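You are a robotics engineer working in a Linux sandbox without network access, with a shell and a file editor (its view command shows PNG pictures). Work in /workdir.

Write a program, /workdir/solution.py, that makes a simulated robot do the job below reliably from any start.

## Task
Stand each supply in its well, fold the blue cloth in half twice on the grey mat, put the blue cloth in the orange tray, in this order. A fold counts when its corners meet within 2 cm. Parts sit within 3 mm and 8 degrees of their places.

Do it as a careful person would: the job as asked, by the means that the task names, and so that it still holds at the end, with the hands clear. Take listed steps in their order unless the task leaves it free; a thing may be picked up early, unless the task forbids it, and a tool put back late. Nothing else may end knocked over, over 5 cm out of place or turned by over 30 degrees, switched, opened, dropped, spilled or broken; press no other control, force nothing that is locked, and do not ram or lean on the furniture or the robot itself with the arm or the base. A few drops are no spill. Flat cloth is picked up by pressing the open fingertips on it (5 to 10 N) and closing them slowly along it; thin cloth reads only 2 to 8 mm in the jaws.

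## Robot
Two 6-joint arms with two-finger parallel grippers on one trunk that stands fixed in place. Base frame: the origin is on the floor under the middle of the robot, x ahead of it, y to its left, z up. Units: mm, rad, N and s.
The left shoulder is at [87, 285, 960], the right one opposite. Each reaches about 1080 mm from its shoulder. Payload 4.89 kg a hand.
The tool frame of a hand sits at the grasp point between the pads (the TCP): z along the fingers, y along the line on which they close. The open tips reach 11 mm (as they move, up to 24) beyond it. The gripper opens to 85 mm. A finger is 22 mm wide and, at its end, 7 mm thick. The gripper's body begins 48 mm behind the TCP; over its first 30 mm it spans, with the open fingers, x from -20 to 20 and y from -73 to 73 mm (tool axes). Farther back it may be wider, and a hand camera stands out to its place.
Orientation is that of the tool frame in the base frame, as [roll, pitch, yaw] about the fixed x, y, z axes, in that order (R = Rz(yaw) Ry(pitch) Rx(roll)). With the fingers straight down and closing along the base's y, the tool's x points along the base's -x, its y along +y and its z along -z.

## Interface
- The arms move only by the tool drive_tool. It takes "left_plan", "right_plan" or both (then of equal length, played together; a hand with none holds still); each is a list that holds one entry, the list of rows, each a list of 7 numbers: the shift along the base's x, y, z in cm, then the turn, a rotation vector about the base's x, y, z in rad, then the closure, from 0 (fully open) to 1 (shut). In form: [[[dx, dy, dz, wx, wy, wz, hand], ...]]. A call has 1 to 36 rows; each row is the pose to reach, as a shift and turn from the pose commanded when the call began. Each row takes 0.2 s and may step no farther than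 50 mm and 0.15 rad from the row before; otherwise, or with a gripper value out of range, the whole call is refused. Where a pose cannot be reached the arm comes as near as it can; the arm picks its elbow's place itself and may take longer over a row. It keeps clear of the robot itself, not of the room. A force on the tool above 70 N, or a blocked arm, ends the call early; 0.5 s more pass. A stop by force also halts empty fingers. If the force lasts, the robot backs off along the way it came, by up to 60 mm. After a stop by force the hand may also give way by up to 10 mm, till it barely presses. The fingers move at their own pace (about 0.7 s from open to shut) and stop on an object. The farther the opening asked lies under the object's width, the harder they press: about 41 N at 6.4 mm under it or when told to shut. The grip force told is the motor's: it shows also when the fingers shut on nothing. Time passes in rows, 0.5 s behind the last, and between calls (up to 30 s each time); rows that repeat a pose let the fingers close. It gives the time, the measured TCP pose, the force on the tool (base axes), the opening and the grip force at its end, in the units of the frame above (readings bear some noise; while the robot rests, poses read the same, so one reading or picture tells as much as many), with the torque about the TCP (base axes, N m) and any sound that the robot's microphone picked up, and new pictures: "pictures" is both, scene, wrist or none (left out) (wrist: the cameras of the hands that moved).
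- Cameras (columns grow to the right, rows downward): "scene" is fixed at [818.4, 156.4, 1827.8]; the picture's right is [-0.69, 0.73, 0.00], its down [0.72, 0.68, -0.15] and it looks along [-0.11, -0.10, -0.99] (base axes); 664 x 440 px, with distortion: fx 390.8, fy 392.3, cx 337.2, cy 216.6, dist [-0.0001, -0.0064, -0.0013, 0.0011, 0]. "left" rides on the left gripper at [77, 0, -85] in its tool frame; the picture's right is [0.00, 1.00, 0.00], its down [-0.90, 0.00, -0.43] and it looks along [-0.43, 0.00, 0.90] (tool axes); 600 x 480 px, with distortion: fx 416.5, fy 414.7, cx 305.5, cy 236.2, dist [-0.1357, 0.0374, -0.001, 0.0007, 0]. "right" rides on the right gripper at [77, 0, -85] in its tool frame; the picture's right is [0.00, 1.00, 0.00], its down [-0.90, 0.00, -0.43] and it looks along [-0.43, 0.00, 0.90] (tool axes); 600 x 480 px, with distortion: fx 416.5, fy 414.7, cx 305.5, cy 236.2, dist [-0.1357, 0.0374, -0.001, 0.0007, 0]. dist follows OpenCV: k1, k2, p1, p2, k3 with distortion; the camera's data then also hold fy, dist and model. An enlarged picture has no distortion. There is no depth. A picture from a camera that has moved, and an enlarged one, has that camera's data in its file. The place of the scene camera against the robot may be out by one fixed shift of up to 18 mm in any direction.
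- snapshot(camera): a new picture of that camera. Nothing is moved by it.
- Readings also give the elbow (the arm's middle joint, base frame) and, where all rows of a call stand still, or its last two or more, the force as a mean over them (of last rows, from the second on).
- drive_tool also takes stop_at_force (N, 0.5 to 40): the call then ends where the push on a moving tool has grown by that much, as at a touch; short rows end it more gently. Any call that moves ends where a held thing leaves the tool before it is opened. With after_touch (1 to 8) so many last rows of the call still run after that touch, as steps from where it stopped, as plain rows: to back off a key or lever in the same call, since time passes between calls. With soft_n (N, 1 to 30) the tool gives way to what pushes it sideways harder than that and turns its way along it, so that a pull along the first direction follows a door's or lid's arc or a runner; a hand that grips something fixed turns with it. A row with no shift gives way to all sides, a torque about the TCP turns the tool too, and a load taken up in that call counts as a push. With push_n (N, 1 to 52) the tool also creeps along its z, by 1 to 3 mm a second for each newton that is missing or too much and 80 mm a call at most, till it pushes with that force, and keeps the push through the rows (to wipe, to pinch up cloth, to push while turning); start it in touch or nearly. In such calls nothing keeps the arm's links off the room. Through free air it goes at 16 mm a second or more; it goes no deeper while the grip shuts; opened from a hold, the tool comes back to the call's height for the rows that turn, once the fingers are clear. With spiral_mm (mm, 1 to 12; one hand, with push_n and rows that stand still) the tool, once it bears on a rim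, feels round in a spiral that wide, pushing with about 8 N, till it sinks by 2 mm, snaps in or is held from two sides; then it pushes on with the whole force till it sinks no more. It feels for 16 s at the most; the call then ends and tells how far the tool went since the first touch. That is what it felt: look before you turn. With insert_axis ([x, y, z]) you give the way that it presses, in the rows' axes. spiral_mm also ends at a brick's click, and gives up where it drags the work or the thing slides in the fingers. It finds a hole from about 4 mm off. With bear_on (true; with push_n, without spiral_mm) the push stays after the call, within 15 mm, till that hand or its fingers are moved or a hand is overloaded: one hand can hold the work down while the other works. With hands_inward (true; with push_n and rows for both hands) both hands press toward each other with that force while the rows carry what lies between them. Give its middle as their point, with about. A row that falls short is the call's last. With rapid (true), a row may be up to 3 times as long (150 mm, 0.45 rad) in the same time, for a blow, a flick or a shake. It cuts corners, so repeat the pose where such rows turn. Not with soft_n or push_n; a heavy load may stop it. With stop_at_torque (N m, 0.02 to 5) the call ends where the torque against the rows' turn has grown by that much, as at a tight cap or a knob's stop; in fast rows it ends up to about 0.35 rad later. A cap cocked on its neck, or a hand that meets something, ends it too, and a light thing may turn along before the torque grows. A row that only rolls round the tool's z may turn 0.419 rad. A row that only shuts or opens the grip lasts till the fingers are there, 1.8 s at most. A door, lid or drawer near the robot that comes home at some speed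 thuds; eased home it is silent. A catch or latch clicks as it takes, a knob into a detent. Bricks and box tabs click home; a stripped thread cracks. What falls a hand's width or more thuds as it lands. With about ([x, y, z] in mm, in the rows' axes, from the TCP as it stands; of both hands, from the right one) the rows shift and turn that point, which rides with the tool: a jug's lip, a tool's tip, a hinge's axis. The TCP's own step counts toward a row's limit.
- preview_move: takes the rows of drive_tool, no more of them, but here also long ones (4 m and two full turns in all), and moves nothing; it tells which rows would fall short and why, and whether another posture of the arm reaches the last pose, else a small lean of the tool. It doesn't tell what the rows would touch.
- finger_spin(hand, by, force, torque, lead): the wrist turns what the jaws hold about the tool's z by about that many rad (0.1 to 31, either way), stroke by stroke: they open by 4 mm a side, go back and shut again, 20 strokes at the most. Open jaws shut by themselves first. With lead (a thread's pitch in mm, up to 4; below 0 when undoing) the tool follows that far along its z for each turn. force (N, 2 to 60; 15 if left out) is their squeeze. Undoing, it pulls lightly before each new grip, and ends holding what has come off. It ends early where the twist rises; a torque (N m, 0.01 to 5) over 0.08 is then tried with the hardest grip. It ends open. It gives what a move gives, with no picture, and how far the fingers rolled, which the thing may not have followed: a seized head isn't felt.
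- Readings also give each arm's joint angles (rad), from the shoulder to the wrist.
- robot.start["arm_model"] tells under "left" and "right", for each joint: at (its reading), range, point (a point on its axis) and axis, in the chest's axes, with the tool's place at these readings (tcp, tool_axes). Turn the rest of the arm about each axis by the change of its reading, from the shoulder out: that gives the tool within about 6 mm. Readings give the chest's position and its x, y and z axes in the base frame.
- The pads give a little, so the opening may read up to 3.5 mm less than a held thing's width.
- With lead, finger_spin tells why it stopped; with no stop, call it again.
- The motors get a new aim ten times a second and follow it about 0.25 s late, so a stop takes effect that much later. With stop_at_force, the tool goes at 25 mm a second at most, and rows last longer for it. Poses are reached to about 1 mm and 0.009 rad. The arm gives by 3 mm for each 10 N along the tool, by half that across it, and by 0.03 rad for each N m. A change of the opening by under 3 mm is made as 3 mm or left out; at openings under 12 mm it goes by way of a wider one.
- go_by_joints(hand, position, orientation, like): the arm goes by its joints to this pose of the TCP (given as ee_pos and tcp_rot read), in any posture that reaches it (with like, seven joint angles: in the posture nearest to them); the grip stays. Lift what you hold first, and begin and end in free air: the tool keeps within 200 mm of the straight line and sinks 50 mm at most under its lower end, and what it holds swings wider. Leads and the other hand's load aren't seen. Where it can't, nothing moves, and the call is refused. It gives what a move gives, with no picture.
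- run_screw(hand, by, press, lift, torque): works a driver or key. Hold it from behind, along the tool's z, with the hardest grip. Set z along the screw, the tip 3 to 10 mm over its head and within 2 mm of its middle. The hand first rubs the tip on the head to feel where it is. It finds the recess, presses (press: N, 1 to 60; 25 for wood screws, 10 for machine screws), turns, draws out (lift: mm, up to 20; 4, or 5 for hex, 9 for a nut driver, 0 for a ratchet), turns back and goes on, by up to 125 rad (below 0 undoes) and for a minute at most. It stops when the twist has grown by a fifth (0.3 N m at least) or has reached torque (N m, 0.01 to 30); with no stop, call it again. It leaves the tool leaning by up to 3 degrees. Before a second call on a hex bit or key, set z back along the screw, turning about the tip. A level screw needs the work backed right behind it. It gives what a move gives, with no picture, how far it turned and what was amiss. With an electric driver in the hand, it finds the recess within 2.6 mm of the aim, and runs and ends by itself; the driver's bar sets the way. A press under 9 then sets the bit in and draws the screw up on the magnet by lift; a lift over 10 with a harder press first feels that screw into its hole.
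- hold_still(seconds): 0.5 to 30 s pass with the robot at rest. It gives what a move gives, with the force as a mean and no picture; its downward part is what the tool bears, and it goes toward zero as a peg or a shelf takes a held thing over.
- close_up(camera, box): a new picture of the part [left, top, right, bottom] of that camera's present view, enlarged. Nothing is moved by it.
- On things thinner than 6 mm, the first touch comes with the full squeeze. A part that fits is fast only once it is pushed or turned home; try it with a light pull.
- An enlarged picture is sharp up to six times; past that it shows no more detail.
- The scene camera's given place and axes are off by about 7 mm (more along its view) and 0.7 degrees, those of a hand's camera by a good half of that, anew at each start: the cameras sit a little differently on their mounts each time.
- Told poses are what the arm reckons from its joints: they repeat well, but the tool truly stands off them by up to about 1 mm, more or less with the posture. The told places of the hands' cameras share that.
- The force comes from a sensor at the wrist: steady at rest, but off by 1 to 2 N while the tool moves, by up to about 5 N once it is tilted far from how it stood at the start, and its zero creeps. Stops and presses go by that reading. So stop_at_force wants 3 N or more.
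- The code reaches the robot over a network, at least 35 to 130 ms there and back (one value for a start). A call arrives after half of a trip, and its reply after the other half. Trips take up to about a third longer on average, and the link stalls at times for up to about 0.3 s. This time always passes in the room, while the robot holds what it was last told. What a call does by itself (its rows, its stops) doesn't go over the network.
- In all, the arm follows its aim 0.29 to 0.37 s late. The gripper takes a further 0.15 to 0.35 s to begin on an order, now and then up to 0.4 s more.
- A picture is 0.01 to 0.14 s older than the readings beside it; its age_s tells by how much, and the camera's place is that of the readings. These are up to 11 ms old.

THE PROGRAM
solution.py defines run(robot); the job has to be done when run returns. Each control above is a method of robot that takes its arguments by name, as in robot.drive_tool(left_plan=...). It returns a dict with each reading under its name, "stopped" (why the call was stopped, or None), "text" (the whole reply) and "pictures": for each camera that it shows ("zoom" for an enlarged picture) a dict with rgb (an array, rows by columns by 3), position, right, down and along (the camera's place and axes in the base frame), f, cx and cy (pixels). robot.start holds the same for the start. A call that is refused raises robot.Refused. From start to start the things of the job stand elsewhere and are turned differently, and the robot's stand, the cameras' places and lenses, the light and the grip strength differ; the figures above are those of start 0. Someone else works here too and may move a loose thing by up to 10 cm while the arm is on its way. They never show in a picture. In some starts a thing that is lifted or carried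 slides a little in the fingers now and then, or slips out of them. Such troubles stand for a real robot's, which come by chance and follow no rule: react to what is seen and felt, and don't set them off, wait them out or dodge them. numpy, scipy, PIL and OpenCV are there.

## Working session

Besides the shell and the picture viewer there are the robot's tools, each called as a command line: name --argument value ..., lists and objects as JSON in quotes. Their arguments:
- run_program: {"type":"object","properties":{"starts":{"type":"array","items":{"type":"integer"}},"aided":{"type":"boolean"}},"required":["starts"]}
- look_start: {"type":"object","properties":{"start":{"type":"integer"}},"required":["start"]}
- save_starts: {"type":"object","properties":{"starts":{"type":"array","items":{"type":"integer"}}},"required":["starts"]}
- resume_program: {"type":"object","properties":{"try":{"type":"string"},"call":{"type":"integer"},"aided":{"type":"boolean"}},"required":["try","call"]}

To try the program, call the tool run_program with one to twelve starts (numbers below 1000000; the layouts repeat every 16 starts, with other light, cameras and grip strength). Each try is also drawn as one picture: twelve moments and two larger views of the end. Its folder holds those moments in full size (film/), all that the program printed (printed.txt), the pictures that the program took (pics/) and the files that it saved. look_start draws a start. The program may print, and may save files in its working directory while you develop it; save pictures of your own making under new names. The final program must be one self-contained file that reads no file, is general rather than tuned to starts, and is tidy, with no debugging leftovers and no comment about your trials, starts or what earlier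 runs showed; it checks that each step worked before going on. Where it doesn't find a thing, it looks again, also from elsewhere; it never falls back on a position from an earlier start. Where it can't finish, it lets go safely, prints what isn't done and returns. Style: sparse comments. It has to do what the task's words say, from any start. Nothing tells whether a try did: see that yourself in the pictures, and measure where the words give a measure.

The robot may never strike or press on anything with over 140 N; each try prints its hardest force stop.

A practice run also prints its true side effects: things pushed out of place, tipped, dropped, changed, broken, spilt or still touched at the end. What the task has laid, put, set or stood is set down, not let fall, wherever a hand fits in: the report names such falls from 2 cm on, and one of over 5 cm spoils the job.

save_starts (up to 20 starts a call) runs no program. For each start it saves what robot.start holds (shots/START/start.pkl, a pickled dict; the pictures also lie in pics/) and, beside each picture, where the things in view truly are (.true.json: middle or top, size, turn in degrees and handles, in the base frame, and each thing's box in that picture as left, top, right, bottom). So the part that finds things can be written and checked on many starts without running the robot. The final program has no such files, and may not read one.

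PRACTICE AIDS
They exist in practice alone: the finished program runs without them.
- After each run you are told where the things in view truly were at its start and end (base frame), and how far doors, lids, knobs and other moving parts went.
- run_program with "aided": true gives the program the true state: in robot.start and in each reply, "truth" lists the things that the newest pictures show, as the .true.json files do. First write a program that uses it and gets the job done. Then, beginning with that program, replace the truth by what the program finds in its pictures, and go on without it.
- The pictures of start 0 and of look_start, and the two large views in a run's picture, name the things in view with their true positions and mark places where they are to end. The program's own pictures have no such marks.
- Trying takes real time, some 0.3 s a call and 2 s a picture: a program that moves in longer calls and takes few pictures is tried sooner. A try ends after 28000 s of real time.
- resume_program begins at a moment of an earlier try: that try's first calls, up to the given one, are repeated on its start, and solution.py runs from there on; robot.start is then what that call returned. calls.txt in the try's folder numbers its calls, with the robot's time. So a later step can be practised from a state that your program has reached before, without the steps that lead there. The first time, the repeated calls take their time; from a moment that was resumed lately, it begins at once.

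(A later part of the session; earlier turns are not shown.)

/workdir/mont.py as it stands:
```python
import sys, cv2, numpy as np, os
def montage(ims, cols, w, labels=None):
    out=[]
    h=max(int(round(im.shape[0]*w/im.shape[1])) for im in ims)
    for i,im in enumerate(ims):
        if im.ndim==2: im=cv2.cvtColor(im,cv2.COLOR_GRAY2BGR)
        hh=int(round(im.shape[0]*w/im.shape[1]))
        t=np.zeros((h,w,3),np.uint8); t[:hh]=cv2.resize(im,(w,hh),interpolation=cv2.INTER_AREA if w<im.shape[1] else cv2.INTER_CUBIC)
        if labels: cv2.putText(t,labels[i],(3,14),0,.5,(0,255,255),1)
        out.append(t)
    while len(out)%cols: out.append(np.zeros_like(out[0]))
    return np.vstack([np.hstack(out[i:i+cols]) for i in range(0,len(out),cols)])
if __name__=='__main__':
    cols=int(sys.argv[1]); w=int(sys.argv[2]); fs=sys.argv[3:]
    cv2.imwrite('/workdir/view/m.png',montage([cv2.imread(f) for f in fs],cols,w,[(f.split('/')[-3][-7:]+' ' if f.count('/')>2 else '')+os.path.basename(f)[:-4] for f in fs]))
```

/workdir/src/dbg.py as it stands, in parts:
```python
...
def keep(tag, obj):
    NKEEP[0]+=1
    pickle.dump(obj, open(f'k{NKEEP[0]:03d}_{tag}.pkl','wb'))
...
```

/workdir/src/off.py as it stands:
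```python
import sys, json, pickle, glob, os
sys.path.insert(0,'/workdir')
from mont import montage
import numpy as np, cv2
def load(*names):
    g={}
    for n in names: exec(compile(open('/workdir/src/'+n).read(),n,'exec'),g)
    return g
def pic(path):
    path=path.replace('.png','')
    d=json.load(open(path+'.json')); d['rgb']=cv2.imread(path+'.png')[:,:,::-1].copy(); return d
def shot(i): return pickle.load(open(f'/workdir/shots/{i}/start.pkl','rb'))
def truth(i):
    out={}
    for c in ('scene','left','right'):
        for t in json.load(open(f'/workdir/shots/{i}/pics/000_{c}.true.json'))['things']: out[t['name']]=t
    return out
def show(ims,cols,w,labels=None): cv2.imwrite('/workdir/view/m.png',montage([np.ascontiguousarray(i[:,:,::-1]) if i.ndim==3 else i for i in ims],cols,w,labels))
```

View /workdir/view/m.png

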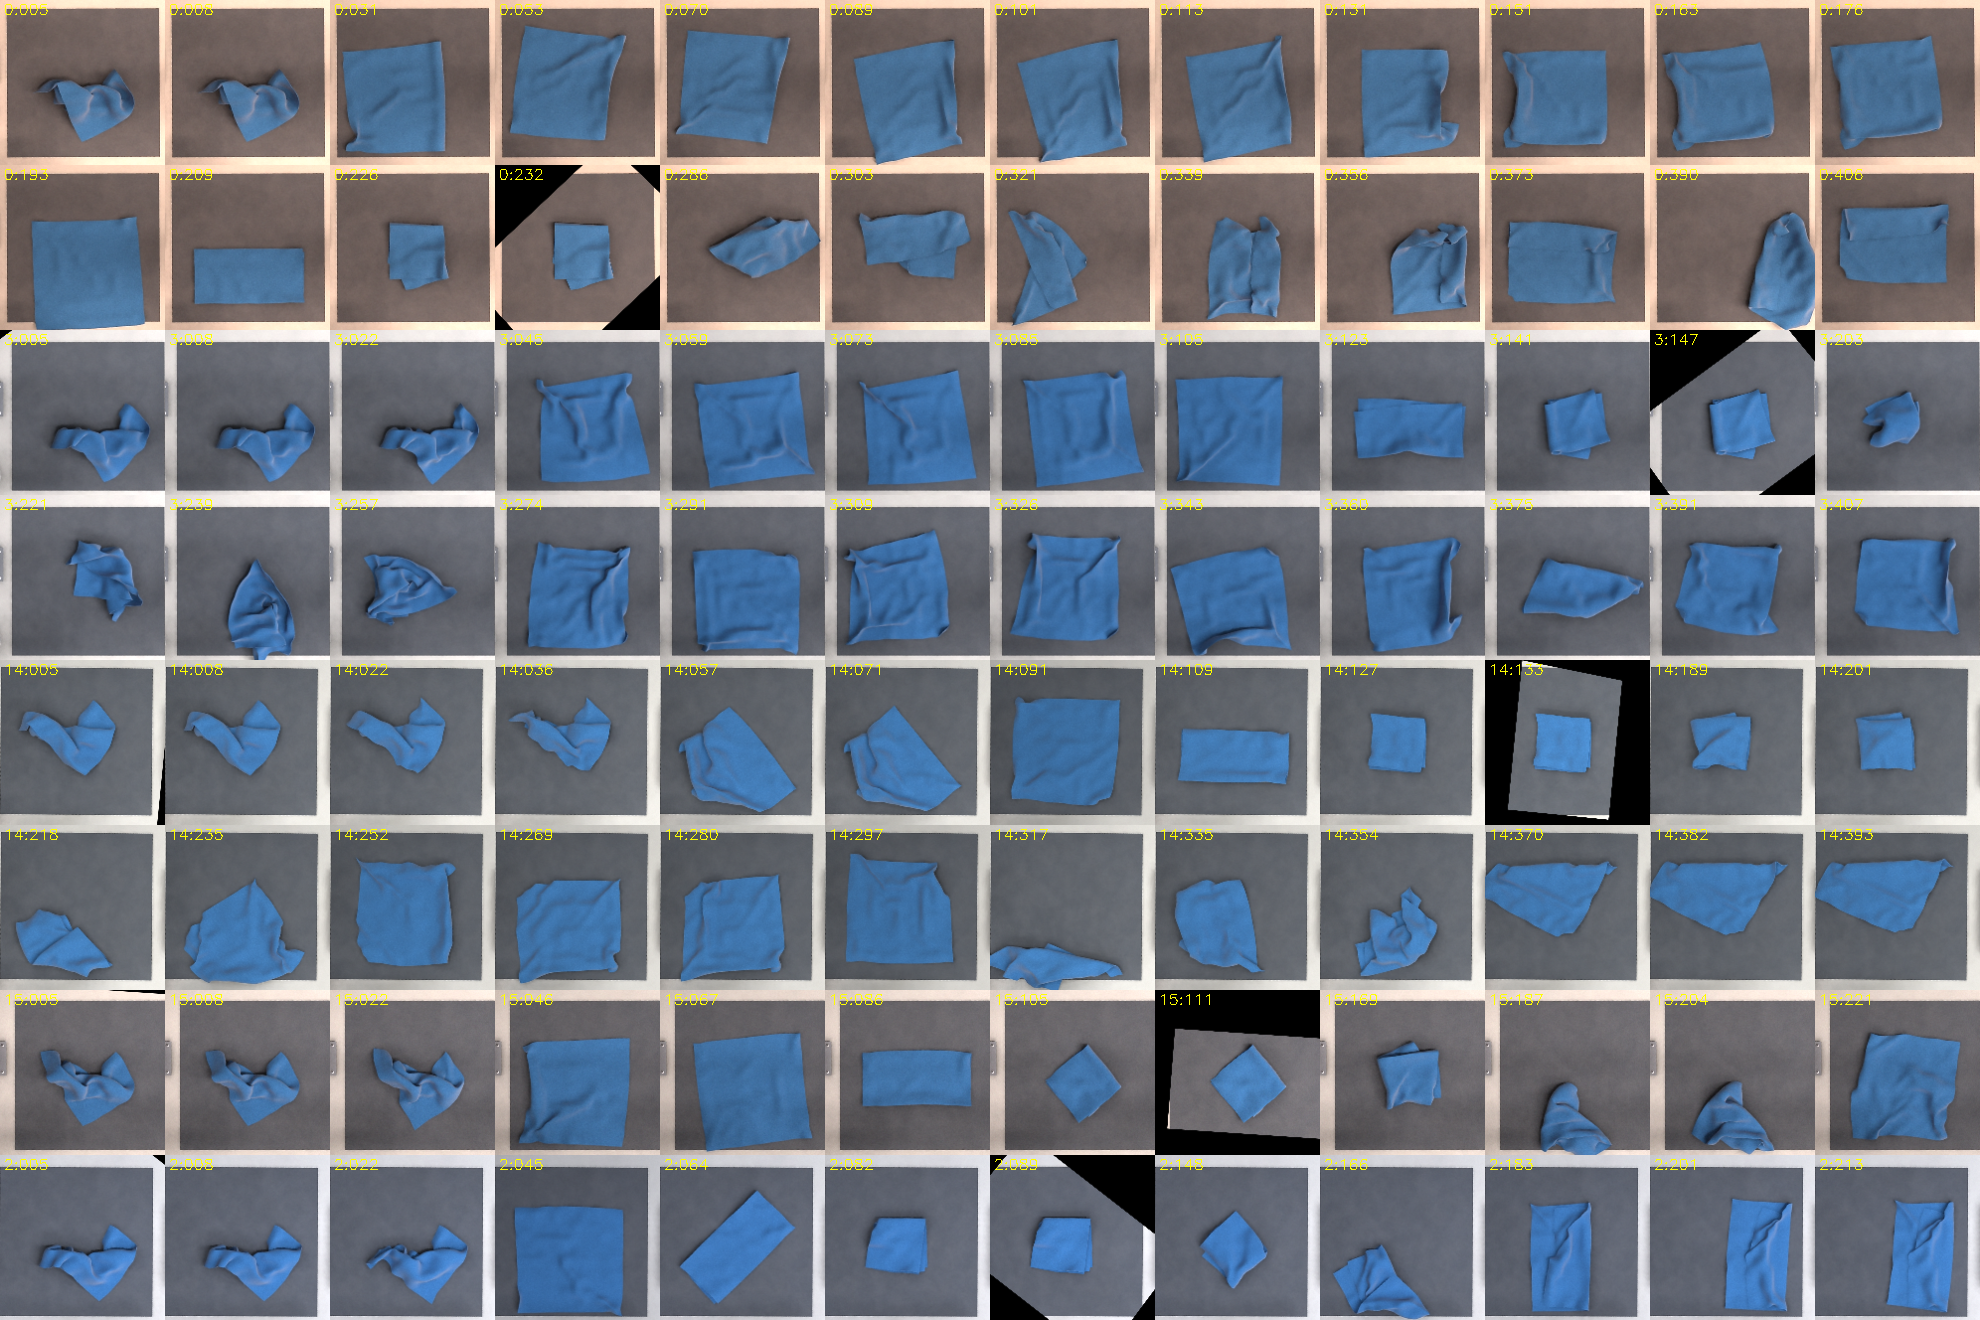

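```bash
cd /workdir && for s in 0 1 2 5 7 15; do echo == $s; awk '/plan \(2,/{c++} c==1' runs/022_start$s/log.txt | awk '/REL TRAY/{exit} {print}' | grep -vE "SEEN|tray|REL" | sed -E 's/^\[[0-9|.]+\] //; s/array//g; s/ +/ /g; s/([0-9]{2,})\.[0-9]*/\1/g' | cut -c1-230; done
```

```text
== 0
plan (2, 250, 125) 0.77 [('left', ([799, 102, 743, 1.63, 0. , 0. ])), ('right', ([ 808, -115, 743, 1.63, 0. , 0. ]))] [('left', ([750, 111, 751, 1.57, 0. , 0. ])), ('right', ([ 750, -106, 751, 1.57, 0. , 0. ]))]
pinch: L(800 102 743;1.63 0.01 -0.01) F(-1.3 -0.2 7.7) w2.5 R(808 -115 744;1.63 0.01 -0.00) F(0.6 0.0 7.0) w2.5 ('704 -142 743|693 112 747|910 124 743|919 -132 743', 0.86, 759)
up: L(914 111 879;1.57 0.14 0.01) F(-0.8 0.3 0.8) w2.5 R(914 -106 879;1.58 0.14 0.00) F(0.2 -0.1 0.3) w2.5 ('916 -129 771|914 124 768|923 127 768|918 -125 769', 0.14, 895)
down: L(749 111 748;1.57 -0.00 0.00) F(0.2 0.7 0.8) w2.5 R(749 -106 748;1.57 0.00 0.00) F(0.6 -0.3 1.3) w2.5 ('853 -130 750|858 124 743|862 128 744|861 -127 752', 0.49, 763)
plan (4, 125, 125) 0.96 [('right', ([758 , -0.27, 749, 0. , 0.54, 0. ])), ('left', ([853, -0.03, 743, -3.14, 0. , 0. ]))] [('left', ([901, 50, 755, -1.57, 0. , -0.09])), ('right', ([901, -44, 761, 1.57, -0. , 0.54]))]
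pinch: R(760 0.0 749;0.00 0.55 0.01) F(-2.5 0.5 9.8) w4.7 L(853 -0.0 744;-3.14 0.00 -0.00) F(-0.4 2.3 5.7) w2.5 ('848 -122 750|856 115 743|865 110 744|863 -107 750', 0.46, 764)
up: R(696 -45 884;1.57 0.15 0.53) F(-0.6 0.4 0.3) w2.8 L(696 50 880;-1.57 0.00 -0.00) F(0.1 -0.3 0.0) w2.5 ('720 7 743|698 16 743|689 54 770|725 56 776', 0.1, 897)
down: R(902 -45 759;1.58 0.00 0.54) F(-2.3 2.0 4.8) w3.1 L(900 50 752;-1.57 0.00 -0.09) F(-0.2 -1.4 0.5) w2.5 ('773 -1 745|767 17 743|791 54 743|828 44 743', 0.26, 778)
plan (4, 177, 177) 0.2 [('right', ([910, 48, 746, 0.74, 0.2 , 0.18]))] [('right', ([ 894, -359, 758, -0.78, 0.19, -0.19]))]
pinch: R(910 47 746;0.74 0.20 0.18) F(-1.9 1.0 4.6) w2.5 ('774 2 746|769 21 743|810 66 743|836 43 743', 0.26, 775)
up: R(795 -259 930;-0.79 0.19 -0.19) F(0.3 0.0 0.4) w2.5 ('754 -185 741|764 -156 743|799 -261 844|790 -236 863', 0.14, 959)
down: R(894 -358 757;-0.78 0.19 -0.19) F(0.1 -0.1 0.7) w2.5 ('759 -194 741|755 -157 743|835 -274 747|832 -298 754', 0.28, 795)
== 1
plan (2, 250, 125) 0.7 [('right', ([ 762, -205, 743, -1.49, 0. , 0. ])), ('left', ([763, 12, 743, -1.49, 0. , 0. ]))] [('left', ([693, -54, 751, -0. , 0.18, -0. ])), ('right', ([911, -55, 751, -0. , 0.09, -0. ]))]
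pinch: R(763 -205 743;-1.49 0.01 -0.00) F(0.9 0.3 7.1) w2.3 L(763 12 743;-1.49 0.00 0.01) F(-1.1 0.1 7.4) w6.4 ('870 37 743|867 -217 743|655 -226 745|652 26 743', 0.86, 764)
up: R(910 -220 880;-0.01 0.00 -0.01) F(-0.5 0.4 -0.1) w2.3 L(692 -218 880;-0.01 0.09 0.00) F(-0.3 -0.3 0.0) w2.3 ('669 -216 769|921 -220 775|928 -238 769|681 -219 769', 0.12, 896)
down: R(910 -55 748;-0.01 0.10 -0.00) F(0.1 -0.5 0.3) w2.3 L(693 -53 749;-0.01 0.18 0.00) F(-0.5 -1.3 0.5) w2.3 ('670 -163 743|925 -158 746|931 -168 748|678 -166 743', 0.48, 767)
plan (4, 125, 125) 0.44 [('right', ([ 800 , -148, 746, 1.56, 0. , 0.27])), ('left', ([802, -65, 746, -1.58, -0. , -0.27]))] [('left', ([805, -39, 758, -0.79, 0.19, -0.19])), ('right', ([863, -97, 758, 2.35, -0.19, 0.19]))]
pinch: R(800 -147 748;1.56 0.01 0.27) F(-2.1 0.2 7.3) w8.7 L(802 -67 745;-1.58 0.00 -0.27) F(-1.1 -0.8 7.9) w4.3 ('689 -161 743|908 -160 745|910 -169 748|704 -167 744', 0.44, 768)
up: R(718 -242 882;2.35 -0.19 0.19) F(-1.1 1.7 0.8) w4.1 L(660 -183 881;-0.79 0.19 -0.19) F(0.8 -1.4 -0.9) w3.2 ('713 -245 766|724 -236 768|731 -236 772|714 -253 777', 0.08, 903)
down: R(863 -97 758;2.35 -0.19 0.19) F(-3.2 -0.6 6.7) w4.9 L(805 -38 755;-0.79 0.18 -0.20) F(-0.6 -2.2 2.5) w3.2 ('794 -180 747|798 -179 743|809 -178 744|798 -177 749', 0.23, 777)
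plan (4, 177, 177) -0.05 [('right', ([855, -95, 743, 0.05, 0. , 0. ]))] [('right', ([ 838, -462, 755, -0.79, 0. , 0. ]))]
pinch: R(856 -96 743;0.04 0.01 -0.00) F(0.4 -0.8 4.0) w8.7 ('821 -170 746|828 -163 743|836 -154 743|825 -165 747', 0.19, 786)
up: R(740 -362 926;-0.79 -0.00 0.01) F(-0.2 0.5 0.0) w6.1 ('691 -391 899|708 -385 906|731 -335 870|699 -389 906', 0.15, 967)
down: R(838 -462 753;-0.79 0.00 0.01) F(-0.1 -0.2 0.5) w6.1 ('761 -474 746|775 -475 745|819 -396 745|767 -473 747', 0.18, 795)
== 2
plan (2, 250, 125) 0.6 [('right', ([ 770, -156, 743, -1.55, 0. , 0. ])), ('left', ([772, 61, 743, -1.55, 0. , 0. ]))] [('left', ([759 , 59, 751, -0.79, 0. , 0. ])), ('right', ([912, -96, 751, -0.79, 0. , 0. ]))]
pinch: R(771 -156 743;-1.54 0.01 0.00) F(-0.7 0.6 6.3) w2.3 L(773 62 743;-1.55 0.00 0.00) F(-1.6 0.0 7.5) w2.3 ('879 82 743|876 -170 743|661 -177 743|666 76 754', 0.84, 761)
up: R(795 -212 880;-0.80 0.00 -0.00) F(0.0 0.9 -0.2) w2.3 L(641 -56 879;-0.80 -0.00 -0.01) F(0.2 0.5 0.1) w2.3 ('630 -40 771|804 -214 772|801 -236 771|627 -55 768', 0.13, 896)
down: R(911 -96 748;-0.80 -0.00 -0.00) F(0.5 -0.1 1.0) w2.3 L(758 59 748;-0.80 -0.00 -0.00) F(0.1 0.3 2.2) w2.9 ('669 1 744|848 -178 744|849 -189 743|670 -7 744', 0.48, 764)
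plan (4, 125, 125) 0.52 [('right', ([770, -82, 747, 0.78, 0.26, 0.25])), ('left', ([832, -26, 745, -2.36, -0.13, -0.13]))] [('left', ([849, -8.72, 757, -1.58, -0. , -0.18])), ('right', ([848, -92, 759, 1.56, 0. , 0.36]))]
pinch: R(772 -81 748;0.78 0.27 0.26) F(2.2 1.0 7.8) w6.0 L(831 -27 746;-2.36 -0.12 -0.13) F(-1.3 -2.3 6.3) w2.9 ('692 -11 747|831 -171 743|830 -178 743|695 -21 747', 0.43, 766)
up: R(643 -91 882;1.55 -0.00 0.35) F(0.1 1.5 -0.7) w4.4 L(644 -6.5 881;-1.58 -0.01 -0.18) F(-0.5 -1.6 -0.3) w2.9 ('642 -82 767|649 -99 768|673 -101 771|641 -83 773', 0.08, 898)
down: R(848 -92 756;1.56 -0.00 0.35) F(-1.4 2.5 4.1) w4.7 L(848 -8.1 756;-1.58 -0.01 -0.18) F(-1.5 -2.0 4.3) w2.9 ('739 -89 748|745 -103 744|755 -111 743|744 -90 753', 0.23, 773)
plan (4, 177, 177) -0.05 [('right', ([849, -88, 743, -0.83, 0. , 0. ]))] [('right', ([ 838, -412, 755, -0.79, 0. , 0. ]))]
pinch: R(849 -88 743;-0.84 -0.01 0.01) F(-0.2 -0.1 4.1) w6.8 ('762 -101 746|780 -110 744|786 -114 743|763 -103 747', 0.2, 776)
up: R(739 -312 926;-0.80 0.00 -0.00) F(0.3 0.1 -0.8) w6.8 ('673 -336 898|690 -343 912|726 -315 858|666 -332 907', 0.16, 956)
down: R(838 -412 754;-0.80 -0.00 -0.00) F(-0.1 0.3 -0.3) w6.8 ('751 -427 747|773 -434 747|774 -439 745|754 -427 749', 0.2, 784)
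== 5
plan (2, 250, 125) 0.77 [('left', ([785 , 108, 743 , 1.64, 0. , 0. ])), ('right', ([ 813, -107, 743 , 1.64, 0. , 0. ]))] [('left', ([746, 111, 751 , 1.57, 0. , 0. ])), ('right', ([ 746, -106, 751 , 1.57, 0. , 0. ]))]
pinch: L(786 108 743;1.64 0.00 0.00) F(1.4 -0.3 6.2) w2.7 R(813 -107 743;1.64 -0.00 -0.01) F(-1.1 -0.4 7.6) w4.0 ('678 116 743|895 130 743|921 -121 744|709 -139 745', 0.85, 764)
up: L(910 112 879;1.57 0.13 0.00) F(-0.7 -1.1 -0.7) w2.7 R(911 -107 880;1.57 0.14 0.00) F(0.0 -0.5 -0.8) w2.3 ('916 127 767|913 115 769|928 -132 772|924 -128 770', 0.12, 896)
down: L(746 111 747;1.57 -0.00 0.00) F(0.1 -0.7 -0.2) w2.7 R(746 -106 748;1.58 0.00 0.00) F(0.7 -0.5 0.8) w2.3 ('854 130 743|857 122 744|858 -130 747|857 -127 746', 0.49, 765)
plan (4, 125, 125) 0.72 [('right', ([758, -0.01, 748 , 0. , 0.45, 0. ])), ('left', ([842 , 1.28, 744 , -3.14, -0.09, -0. ]))] [('left', ([897, 44, 756 , -1.57, 0. , -0.09])), ('right', ([897, -39, 760 , 1.57, -0. , 0.45]))]
pinch: R(761 -0.1 747;-0.00 0.46 0.01) F(1.0 -0.3 8.3) w6.1 L(841 1.0 745;-3.14 -0.09 -0.01) F(-1.3 -0.8 7.7) w6.1 ('853 115 743|855 107 744|862 -111 746|861 -110 744', 0.45, 763)
up: R(693 -39 883;1.58 0.14 0.44) F(1.6 0.7 0.6) w4.4 L(692 44 880;-1.57 -0.00 -0.09) F(0.3 -2.2 0.3) w4.0 ('677 56 763|680 55 776|705 60 767|698 59 763', 0.09, 895)
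down: R(897 -39 755;1.57 0.00 0.45) F(0.9 0.4 3.1) w4.8 L(897 45 755;-1.57 -0.01 -0.09) F(-2.2 -1.4 6.3) w4.4 ('783 63 744|786 60 746|799 67 743|791 56 744', 0.26, 769)
plan (4, 177, 177) 0.19 [('right', ([901 , 55, 746 , 0.76, 0.2 , 0.19]))] [('right', ([ 891, -357, 758 , -0.78, 0.19, -0.19]))]
pinch: R(900 55 744;0.77 0.19 0.18) F(0.0 0.8 3.8) w3.6 ('797 70 745|799 67 747|814 71 743|806 63 744', 0.23, 776)
up: R(792 -259 929;-0.79 0.19 -0.19) F(0.4 -0.4 -0.1) w3.6 ('827 -221 854|818 -214 875|829 -250 844|822 -235 852', 0.14, 958)
down: R(891 -357 756;-0.79 0.19 -0.19) F(0.5 -0.4 0.0) w3.6 ('879 -255 745|881 -261 746|863 -337 745|844 -296 745', 0.22, 785)
== 7
plan (2, 250, 125) 0.76 [('right', ([ 827, -198, 744, -1.47, 0. , 0. ])), ('left', ([814, 19, 744, -1.47, 0. , 0. ]))] [('left', ([868, 40, 752, -1.57, 0. , 0. ])), ('right', ([ 867, -177, 752, -1.57, 0. , 0. ]))]
pinch: R(827 -199 743;-1.47 -0.00 -0.01) F(-1.5 -0.1 7.4) w6.1 L(814 19 744;-1.48 0.00 0.00) F(-0.7 1.1 8.2) w2.5 ('923 46 743|929 -208 743|719 -222 744|706 27 752', 0.86, 763)
up: R(702 -176 880;-1.57 -0.00 0.00) F(0.4 0.1 -0.2) w2.5 L(703 40 879;-1.58 -0.00 0.00) F(0.8 0.9 1.0) w2.5 ('699 60 767|710 -188 771|688 -193 771|698 55 767', 0.12, 895)
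down: R(867 -177 748;-1.57 -0.00 0.00) F(-0.1 0.1 -0.1) w2.5 L(868 40 748;-1.58 -0.01 0.00) F(0.6 -0.3 1.6) w2.5 ('761 65 744|761 -189 743|757 -193 747|758 58 749', 0.49, 764)
plan (4, 125, 125) 0.77 [('right', ([863, -64, 745, 3.14, -0.09, -0. ])), ('left', ([772, -60, 748, 0. , 0.45, 0. ]))] [('left', ([853, -34, 760, -0.79, 0.44, -0.45])), ('right', ([916, -98, 757, 2.35, 0.06, -0.06]))]
pinch: R(863 -64 745;3.14 -0.08 -0.00) F(-2.0 -1.4 7.1) w6.8 L(774 -60 749;0.00 0.45 -0.00) F(0.4 1.4 7.8) w4.8 ('762 53 744|756 -167 743|751 -168 745|755 37 747', 0.45, 762)
up: R(770 -242 879;2.36 -0.07 0.07) F(-0.7 0.6 0.3) w6.1 L(707 -178 884;-0.79 0.32 -0.32) F(1.6 2.0 2.4) w4.4 ('706 -153 767|701 -169 766|689 -170 771|708 -147 789', 0.09, 896)
down: R(914 -98 752;2.35 0.06 -0.06) F(-0.6 0.9 1.5) w6.5 L(852 -35 759;-0.79 0.45 -0.45) F(1.2 1.3 6.5) w4.4 ('764 -97 743|763 -101 743|760 -95 746|776 -71 744', 0.24, 776)
plan (4, 177, 177) -0.05 [('right', ([852, -35, 744, 1.44, 0. , 0. ]))] [('right', ([ 890, -460, 756, -0.79, 0. , 0. ]))]
pinch: R(851 -34 742;1.44 0.01 0.00) F(-0.9 -0.2 3.3) w9.7 ('767 -91 743|767 -94 744|763 -90 745|790 -63 743', 0.21, 779)
up: R(790 -361 927;-0.79 0.00 0.00) F(0.3 0.1 -0.3) w5.1 ('805 -348 866|810 -336 872|816 -320 874|782 -344 869', 0.14, 959)
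down: R(889 -460 753;-0.78 0.01 0.00) F(0.3 -0.2 0.3) w5.1 ('853 -365 746|911 -367 745|914 -366 746|864 -398 745', 0.2, 789)
== 15
plan (2, 250, 125) 0.68 [('left', ([764, 153, 743, 1.68, 0. , 0. ])), ('right', ([791, -62, 743, 1.68, 0. , 0. ]))] [('left', ([758, 154, 751, 1.57, 0. , 0. ])), ('right', ([758, -63, 751, 1.57, 0. , 0. ]))]
pinch: L(765 153 743;1.69 0.00 -0.00) F(0.8 -0.4 7.2) w2.8 R(790 -62 742;1.68 0.01 -0.00) F(0.3 -0.7 7.2) w2.4 ('899 -67 749|685 -91 743|654 164 743|872 186 743', 0.87, 761)
up: L(922 154 879;1.57 0.13 -0.00) F(-0.4 0.3 0.5) w2.8 R(922 -63 879;1.57 0.13 0.09) F(-0.1 -0.7 -0.5) w2.4 ('943 -72 774|928 -78 771|908 175 768|915 172 769', 0.1, 898)
down: L(757 154 748;1.57 -0.01 0.00) F(0.4 -0.4 0.5) w2.8 R(758 -64 748;1.57 -0.01 0.00) F(0.4 -0.2 0.7) w2.4 ('867 -77 753|866 -79 746|865 178 743|868 176 743', 0.49, 764)
plan (4, 125, 125) 0.65 [('right', ([772, 44, 748, 0.02, 0.45, 0.01])), ('left', ([855, 43, 744, -3.12, -0.09, -0. ]))] [('left', ([865 , 42, 756, -2.36, -0.06, -0.06])), ('right', ([806 , -15, 760, 0.78, 0.32, 0.32]))]
pinch: R(775 44 747;0.01 0.45 0.01) F(0.5 -1.3 7.7) w4.9 L(855 43 745;-3.12 -0.09 -0.01) F(-1.6 0.0 7.3) w8.4 ('872 -56 750|867 -62 745|874 159 743|877 155 743', 0.43, 763)
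up: R(660 129 882;0.79 0.31 0.33) F(2.7 2.2 -1.0) w2.4 L(719 187 880;-2.36 -0.07 -0.06) F(-3.5 -2.4 -0.1) w2.4 ('741 181 773|727 170 757|723 187 759|734 191 774', 0.09, 899)
down: R(805 -14 756;0.79 0.31 0.33) F(1.7 2.5 1.8) w2.4 L(864 42 754;-2.36 -0.07 -0.06) F(-2.9 -0.8 1.8) w2.4 ('815 116 743|791 93 743|795 132 743|802 132 743', 0.24, 772)
plan (4, 177, 177) -0.01 [('right', ([862, 37, 744, -0.09, 0.09, -0.01]))] [('right', ([ 842 , -316, 756, -0.79, 0.06, -0.06]))]
pinch: R(861 36 742;-0.09 0.09 -0.01) F(-0.5 -0.1 3.2) w6.3 ('827 100 743|796 87 743|814 122 743|829 117 743', 0.21, 795)
up: R(743 -216 929;-0.79 0.06 -0.06) F(-0.4 0.1 -0.3) w4.5 ('773 -201 842|753 -184 854|775 -178 861|763 -202 885', 0.13, 954)
down: R(842 -315 755;-0.78 0.07 -0.06) F(-0.2 0.0 0.6) w4.5 ('842 -233 745|809 -239 747|854 -220 745|862 -234 745', 0.24, 784)
```

```bash
cd /workdir && for s in 0 1 2 3 5 7 14 15; do tail -n 12 runs/022_start$s/log.txt | grep -oE "^\[[0-9]+\|[0-9.]+" | tail -1; stat -c '%y' runs/022_start$s/bench.pkl runs/022_start$s/log.txt | cut -c12-19 | tr '\n' ' '; echo; done; nproc; python3 -c "import mujoco" ; which gcc g++ cc; ls runs/022_start1/pics | head -70 | tr '\n' ' '
```

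```text
[3432|1268.0
10:38:56 11:36:12 
[2521|920.5
10:38:56 11:20:58 
[1642|643.7
10:38:54 11:06:21 
[4064|1417.7
10:38:54 11:46:41 
[3285|1194.0
10:39:42 11:34:34 
[3288|1079.5
10:39:40 11:34:45 
[3116|1215.8
10:38:55 11:30:52 
[1876|719.0
10:38:53 11:10:13 
2
000_left.json 000_left.png 000_right.json 000_right.png 000_scene.json 000_scene.png 001_scene.json 001_scene.png 003_left.json 003_left.png 004_right.json 004_right.png 005_zoom.json 005_zoom.png 008_zoom.json 008_zoom.png 009_zoom.json 009_zoom.png 010_zoom.json 010_zoom.png 011_scene.json 011_scene.png 023_left.json 023_left.png 024_right.json 024_right.png 029_zoom.json 029_zoom.png 030_zoom.json 030_zoom.png 031_zoom.json 031_zoom.png 032_scene.json 032_scene.png 042_right.json 042_right.png 043_left.json 043_left.png 049_zoom.json 049_zoom.png 050_zoom.json 050_zoom.png 051_zoom.json 051_zoom.png 052_scene.json 052_scene.png 053_scene.json 053_scene.png 063_right.json 063_right.png 064_left.json 064_left.png 069_zoom.json 069_zoom.png 070_zoom.json 070_zoom.png 071_zoom.json 071_zoom.png 072_scene.json 072_scene.png 073_scene.json 073_scene.png 075_zoom.json 075_zoom.png 079_right.json 079_right.png 080_zoom.json 080_zoom.png 085_left.json 085_left.png which: no gcc in (/usr/local/sbin:/usr/local/bin:/usr/sbin:/usr/bin:/sbin:/bin)
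which: no g++ in (/usr/local/sbin:/usr/local/bin:/usr/sbin:/usr/bin:/sbin:/bin)
which: no cc in (/usr/local/sbin:/usr/local/bin:/usr/sbin:/usr/bin:/sbin:/bin)
```

```bash
cd /tmp && python3 -c "import mujoco; print(mujoco.__version__)"; cd /workdir; python3 mont.py 4 480 runs/022_start0/pics/22[45]_*t.png runs/022_start1/pics/06[34]_*t.png runs/022_start15/pics/09[89]_*t.png runs/022_start15/pics/100_*t.png runs/022_start1/pics/08[0-9]_zoom.png runs/022_start1/pics/1[01][0-9]_zoom.png; ls runs/022_start0/pics/2[12]*.png
```

```text
3.10.0
runs/022_start0/pics/210_zoom.png
runs/022_start0/pics/211_zoom.png
runs/022_start0/pics/212_scene.png
runs/022_start0/pics/213_scene.png
runs/022_start0/pics/221_right.png
runs/022_start0/pics/222_left.png
runs/022_start0/pics/226_zoom.png
runs/022_start0/pics/227_zoom.png
runs/022_start0/pics/228_zoom.png
runs/022_start0/pics/229_scene.png[ WARN:0@0.007] global loadsave.cpp:275 findDecoder imread_('runs/022_start0/pics/22[45]_*t.png'): can't open/read file: check file path/integrity
Traceback (most recent call last):
  File "/workdir/mont.py", line 15, in <module>
    cv2.imwrite('/workdir/view/m.png',montage([cv2.imread(f) for f in fs],cols,w,[(f.split('/')[-3][-7:]+' ' if f.count('/')>2 else '')+os.path.basename(f)[:-4] for f in fs]))
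                                      ~~~~~~~^^^^^^^^^^^^^^^^^^^^^^^^^^^^^^^^^^^^^^^^^^^^^^^^^^^^^^^^^^^^^^^^^^^^^^^^^^^^^^^^^^^^^^^^^^^^^^^^^^^^^^^^^^^^^^^^^^^^^^^^^^^^^^^^^
  File "/workdir/mont.py", line 4, in montage
    h=max(int(round(im.shape[0]*w/im.shape[1])) for im in ims)
  File "/workdir/mont.py", line 4, in <genexpr>
    h=max(int(round(im.shape[0]*w/im.shape[1])) for im in ims)
                    ^^^^^^^^
AttributeError: 'NoneType' object has no attribute 'shape'
```

View /workdir/view/m.png

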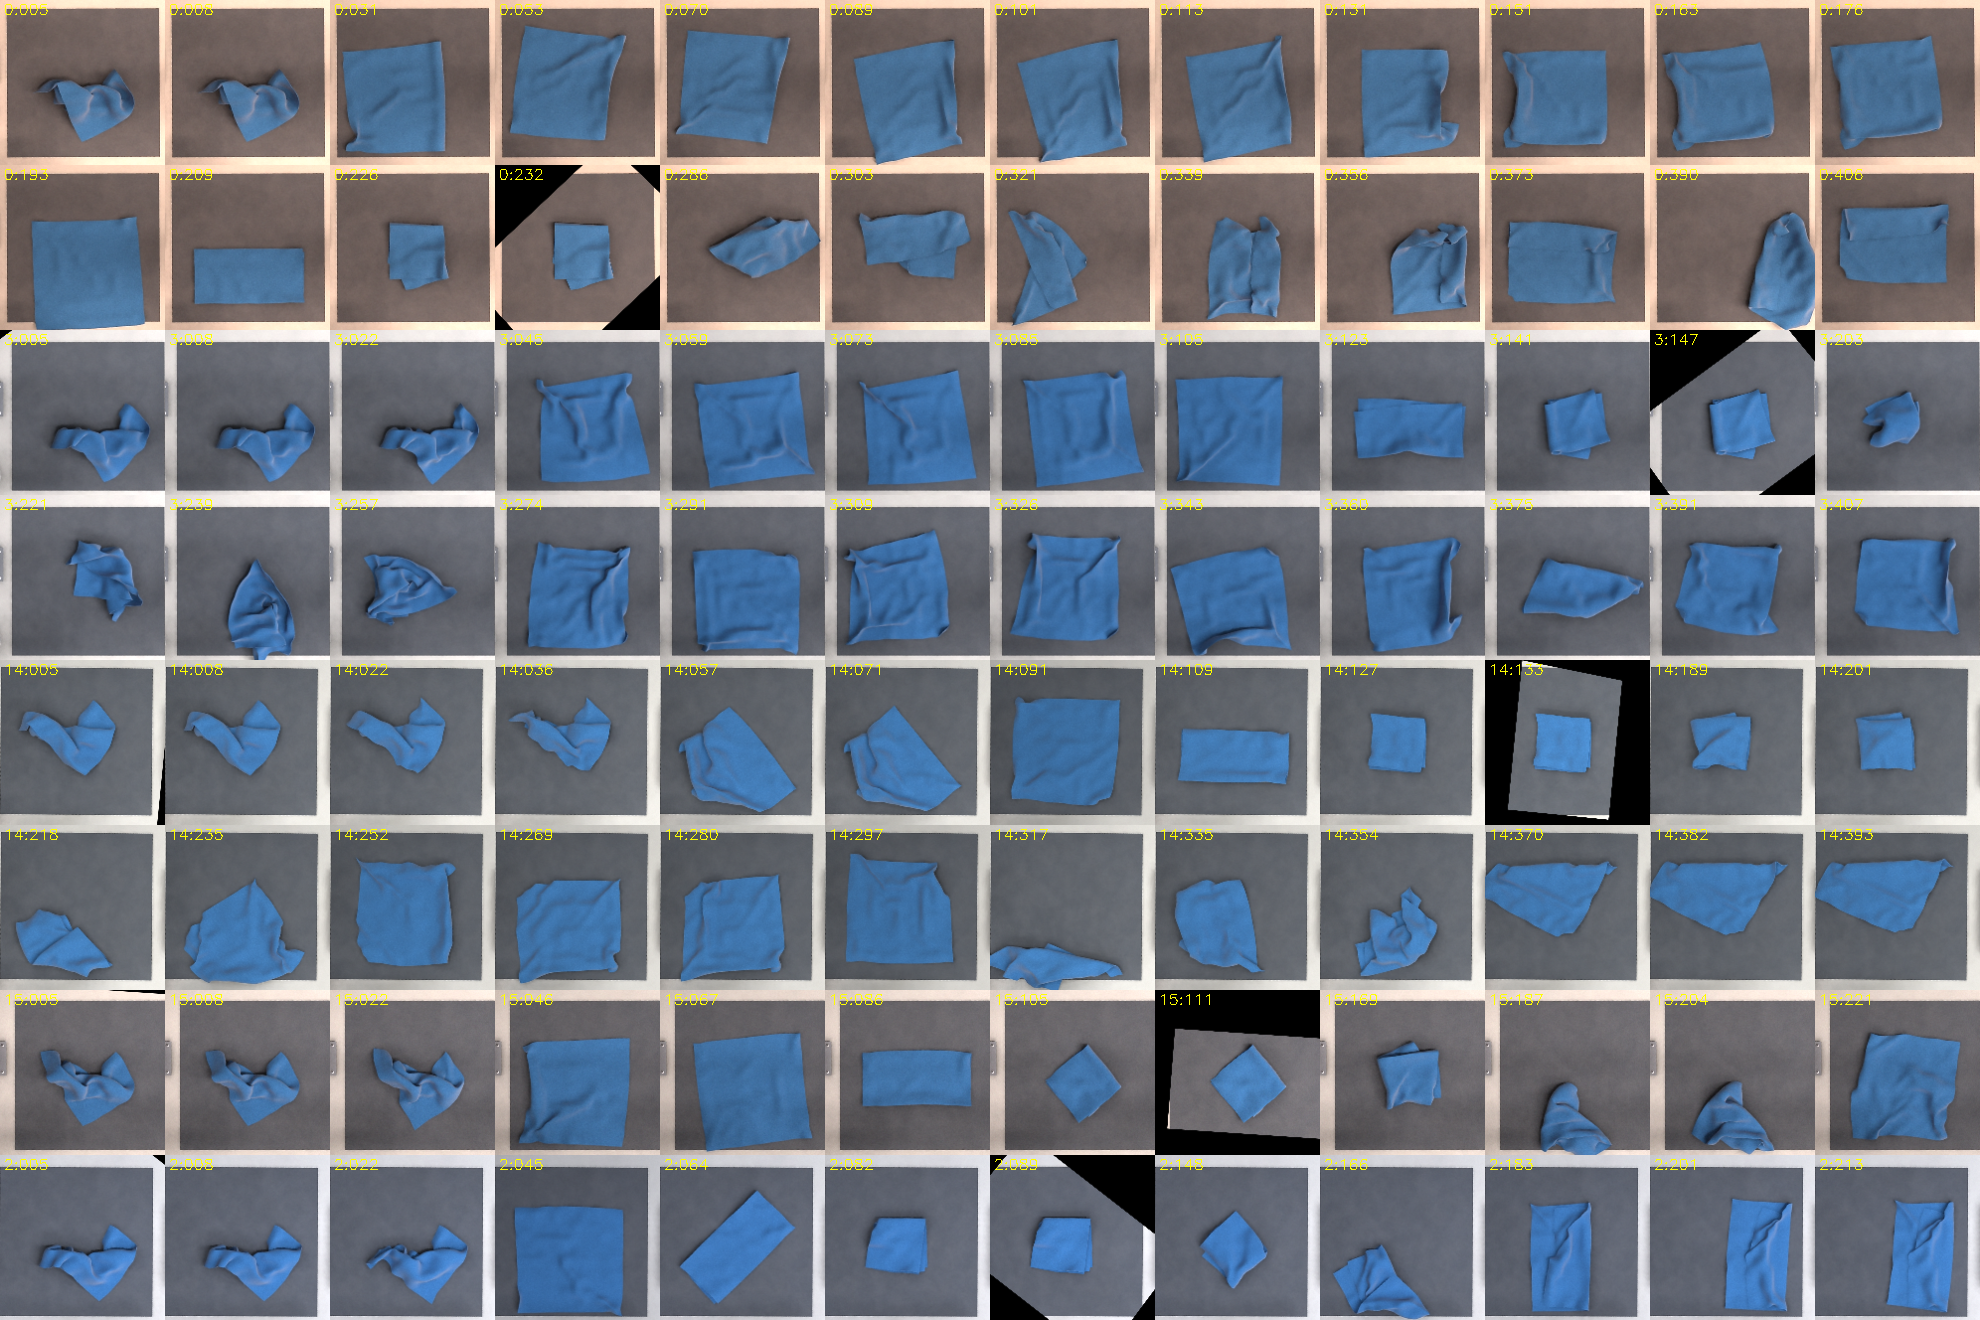

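```bash
cd /workdir && cat > kv.py <<'E'
# show views saved in keep() pickles: kv.py COLS W glob...
import sys; sys.path.insert(0,'/workdir/src')
from off import *
ims=[];lab=[]
for pat in sys.argv[3:]:
    pat,*sel=pat.split('@')
    for f in sorted(glob.glob('/workdir/runs/'+pat))[:int(sel[1]) if len(sel)>1 else None]:
        d=pickle.load(open(f,'rb')); vs=d[0] if isinstance(d,tuple) else d
        for i,v in enumerate(vs):
            if sel and sel[0] and str(i) not in sel[0]: continue
            ims.append(v[0]['rgb']); lab.append(f.split('start')[1][:-4])
show(ims,int(sys.argv[1]),int(sys.argv[2]),lab)
E
python3 kv.py 6 330 $(for s in 0 1 2 5 7 15; do echo "022_start$s/*quarter.pkl@12@1 022_start$s/*tray.pkl@1@1"; done)
```

```text
(no output)
```

View /workdir/view/m.png

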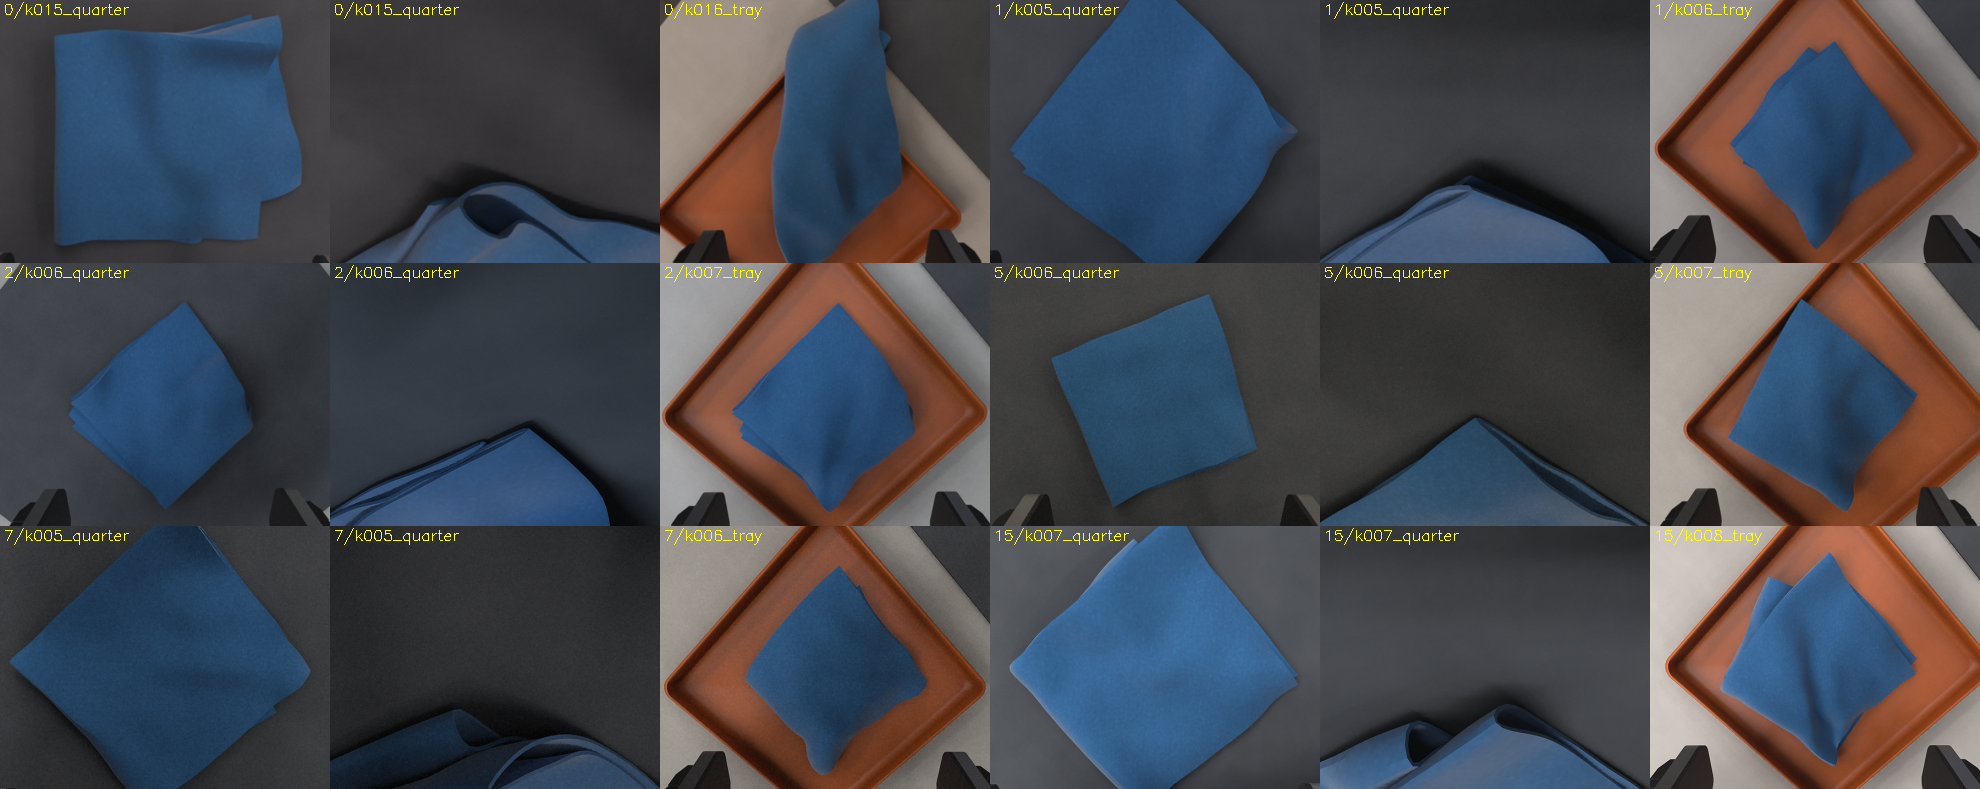

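```bash
cd /workdir
for s in 1 2 5; do grep -n "SEEN" runs/022_start$s/log.txt | head -4 | cut -c1-60; grep -E "down:" runs/022_start$s/log.txt | head -4 | cut -c1-30; done; sed -n 40,62p runs/022_start1/calls.txt | cut -c1-100; python3 - <<'E'
import pickle
d=pickle.load(open('/workdir/runs/022_start1/k005_quarter.pkl','rb')); print(d[4])
E
```

```text
2:[17] SEEN k1 [831. -93.] [174. 153.] 0.24 837 34 743|848 -
12:[128] SEEN k2 [760. -93.] [258. 256.] 0.98 884 40 743|884
18:[223] SEEN k3 [ 800. -106.] [262. 127.] 0.5 670 -164 743|
24:[310] SEEN k4 [794. -98.] [131. 127.] 0.24 799 -184 748|8
[112|42.1] down: L(670.0 -13.0
[207|81.2] down: R(910.8 -55.8
[286|111.0] down: R(863.1 -97.
[390|165.2] down: R(838.4 -462
2:[18] SEEN k1 [783. -86.] [178. 167.] 0.24 751 22 743|792 -
8:[84] SEEN k2 [783. -81.] [180. 172.] 0.28 750 32 747|795 -
18:[206] SEEN k3 [769. -45.] [255. 255.] 0.96 894 82 743|890
24:[284] SEEN k4 [800. -52.] [260. 127.] 0.51 668 0 744|848 
[186|74.4] down: L(671.9 47.7 
[268|112.8] down: R(911.7 -96.
[368|145.5] down: R(848.2 -92.
[480|201.5] down: R(838.0 -412
2:[16] SEEN k1 [927.  -7.] [179. 169.] 0.28 872 100 743|911 
8:[49] SEEN k2 [815.   3.] [194. 172.] 0.31 757 104 743|809 
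18:[161] SEEN k3 [796.  -0.] [255. 254.] 0.97 661 110 741|91
24:[235] SEEN k4 [798.   3.] [258. 124.] 0.49 855 130 743|85
[142|61.6] down: R(724.2 -100.
[219|100.0] down: L(746.0 111.
[326|138.2] down: R(897.3 -39.
[426|192.6] down: R(891.9 -357
40 90.5 s close_up
41 90.6 s snapshot
42 90.8 s snapshot
43 94.5 s drive_tool
44 96.0 s drive_tool
45 100.0 s drive_tool
46 102.1 s drive_tool
47 106.5 s drive_tool
48 111.0 s drive_tool
49 111.1 s snapshot
50 111.2 s snapshot
51 114.7 s drive_tool
52 116.1 s drive_tool
53 120.9 s drive_tool
54 120.9 s close_up
55 121.0 s close_up
56 121.1 s close_up
57 121.2 s snapshot
58 121.5 s snapshot
59 124.8 s drive_tool
60 124.9 s close_up
61 128.2 s drive_tool
62 129.1 s drive_tool
{'name': 'blue cloth', 'centre': [797.0, -99.0, 747.0], 'corners': [[799.0, -184.0, 748.0], [884.0, -88.0, 758.0], [788.0, -17.0, 762.0], [705.0, -101.0, 753.0]], 'top_z': 771.0, 'own_corners': [[799.0, -184.0, 748.0], [804.0, -182.0, 743.0], [814.0, -179.0, 744.0], [802.0, -182.0, 749.0]], 'lies_open': 0.27}
```

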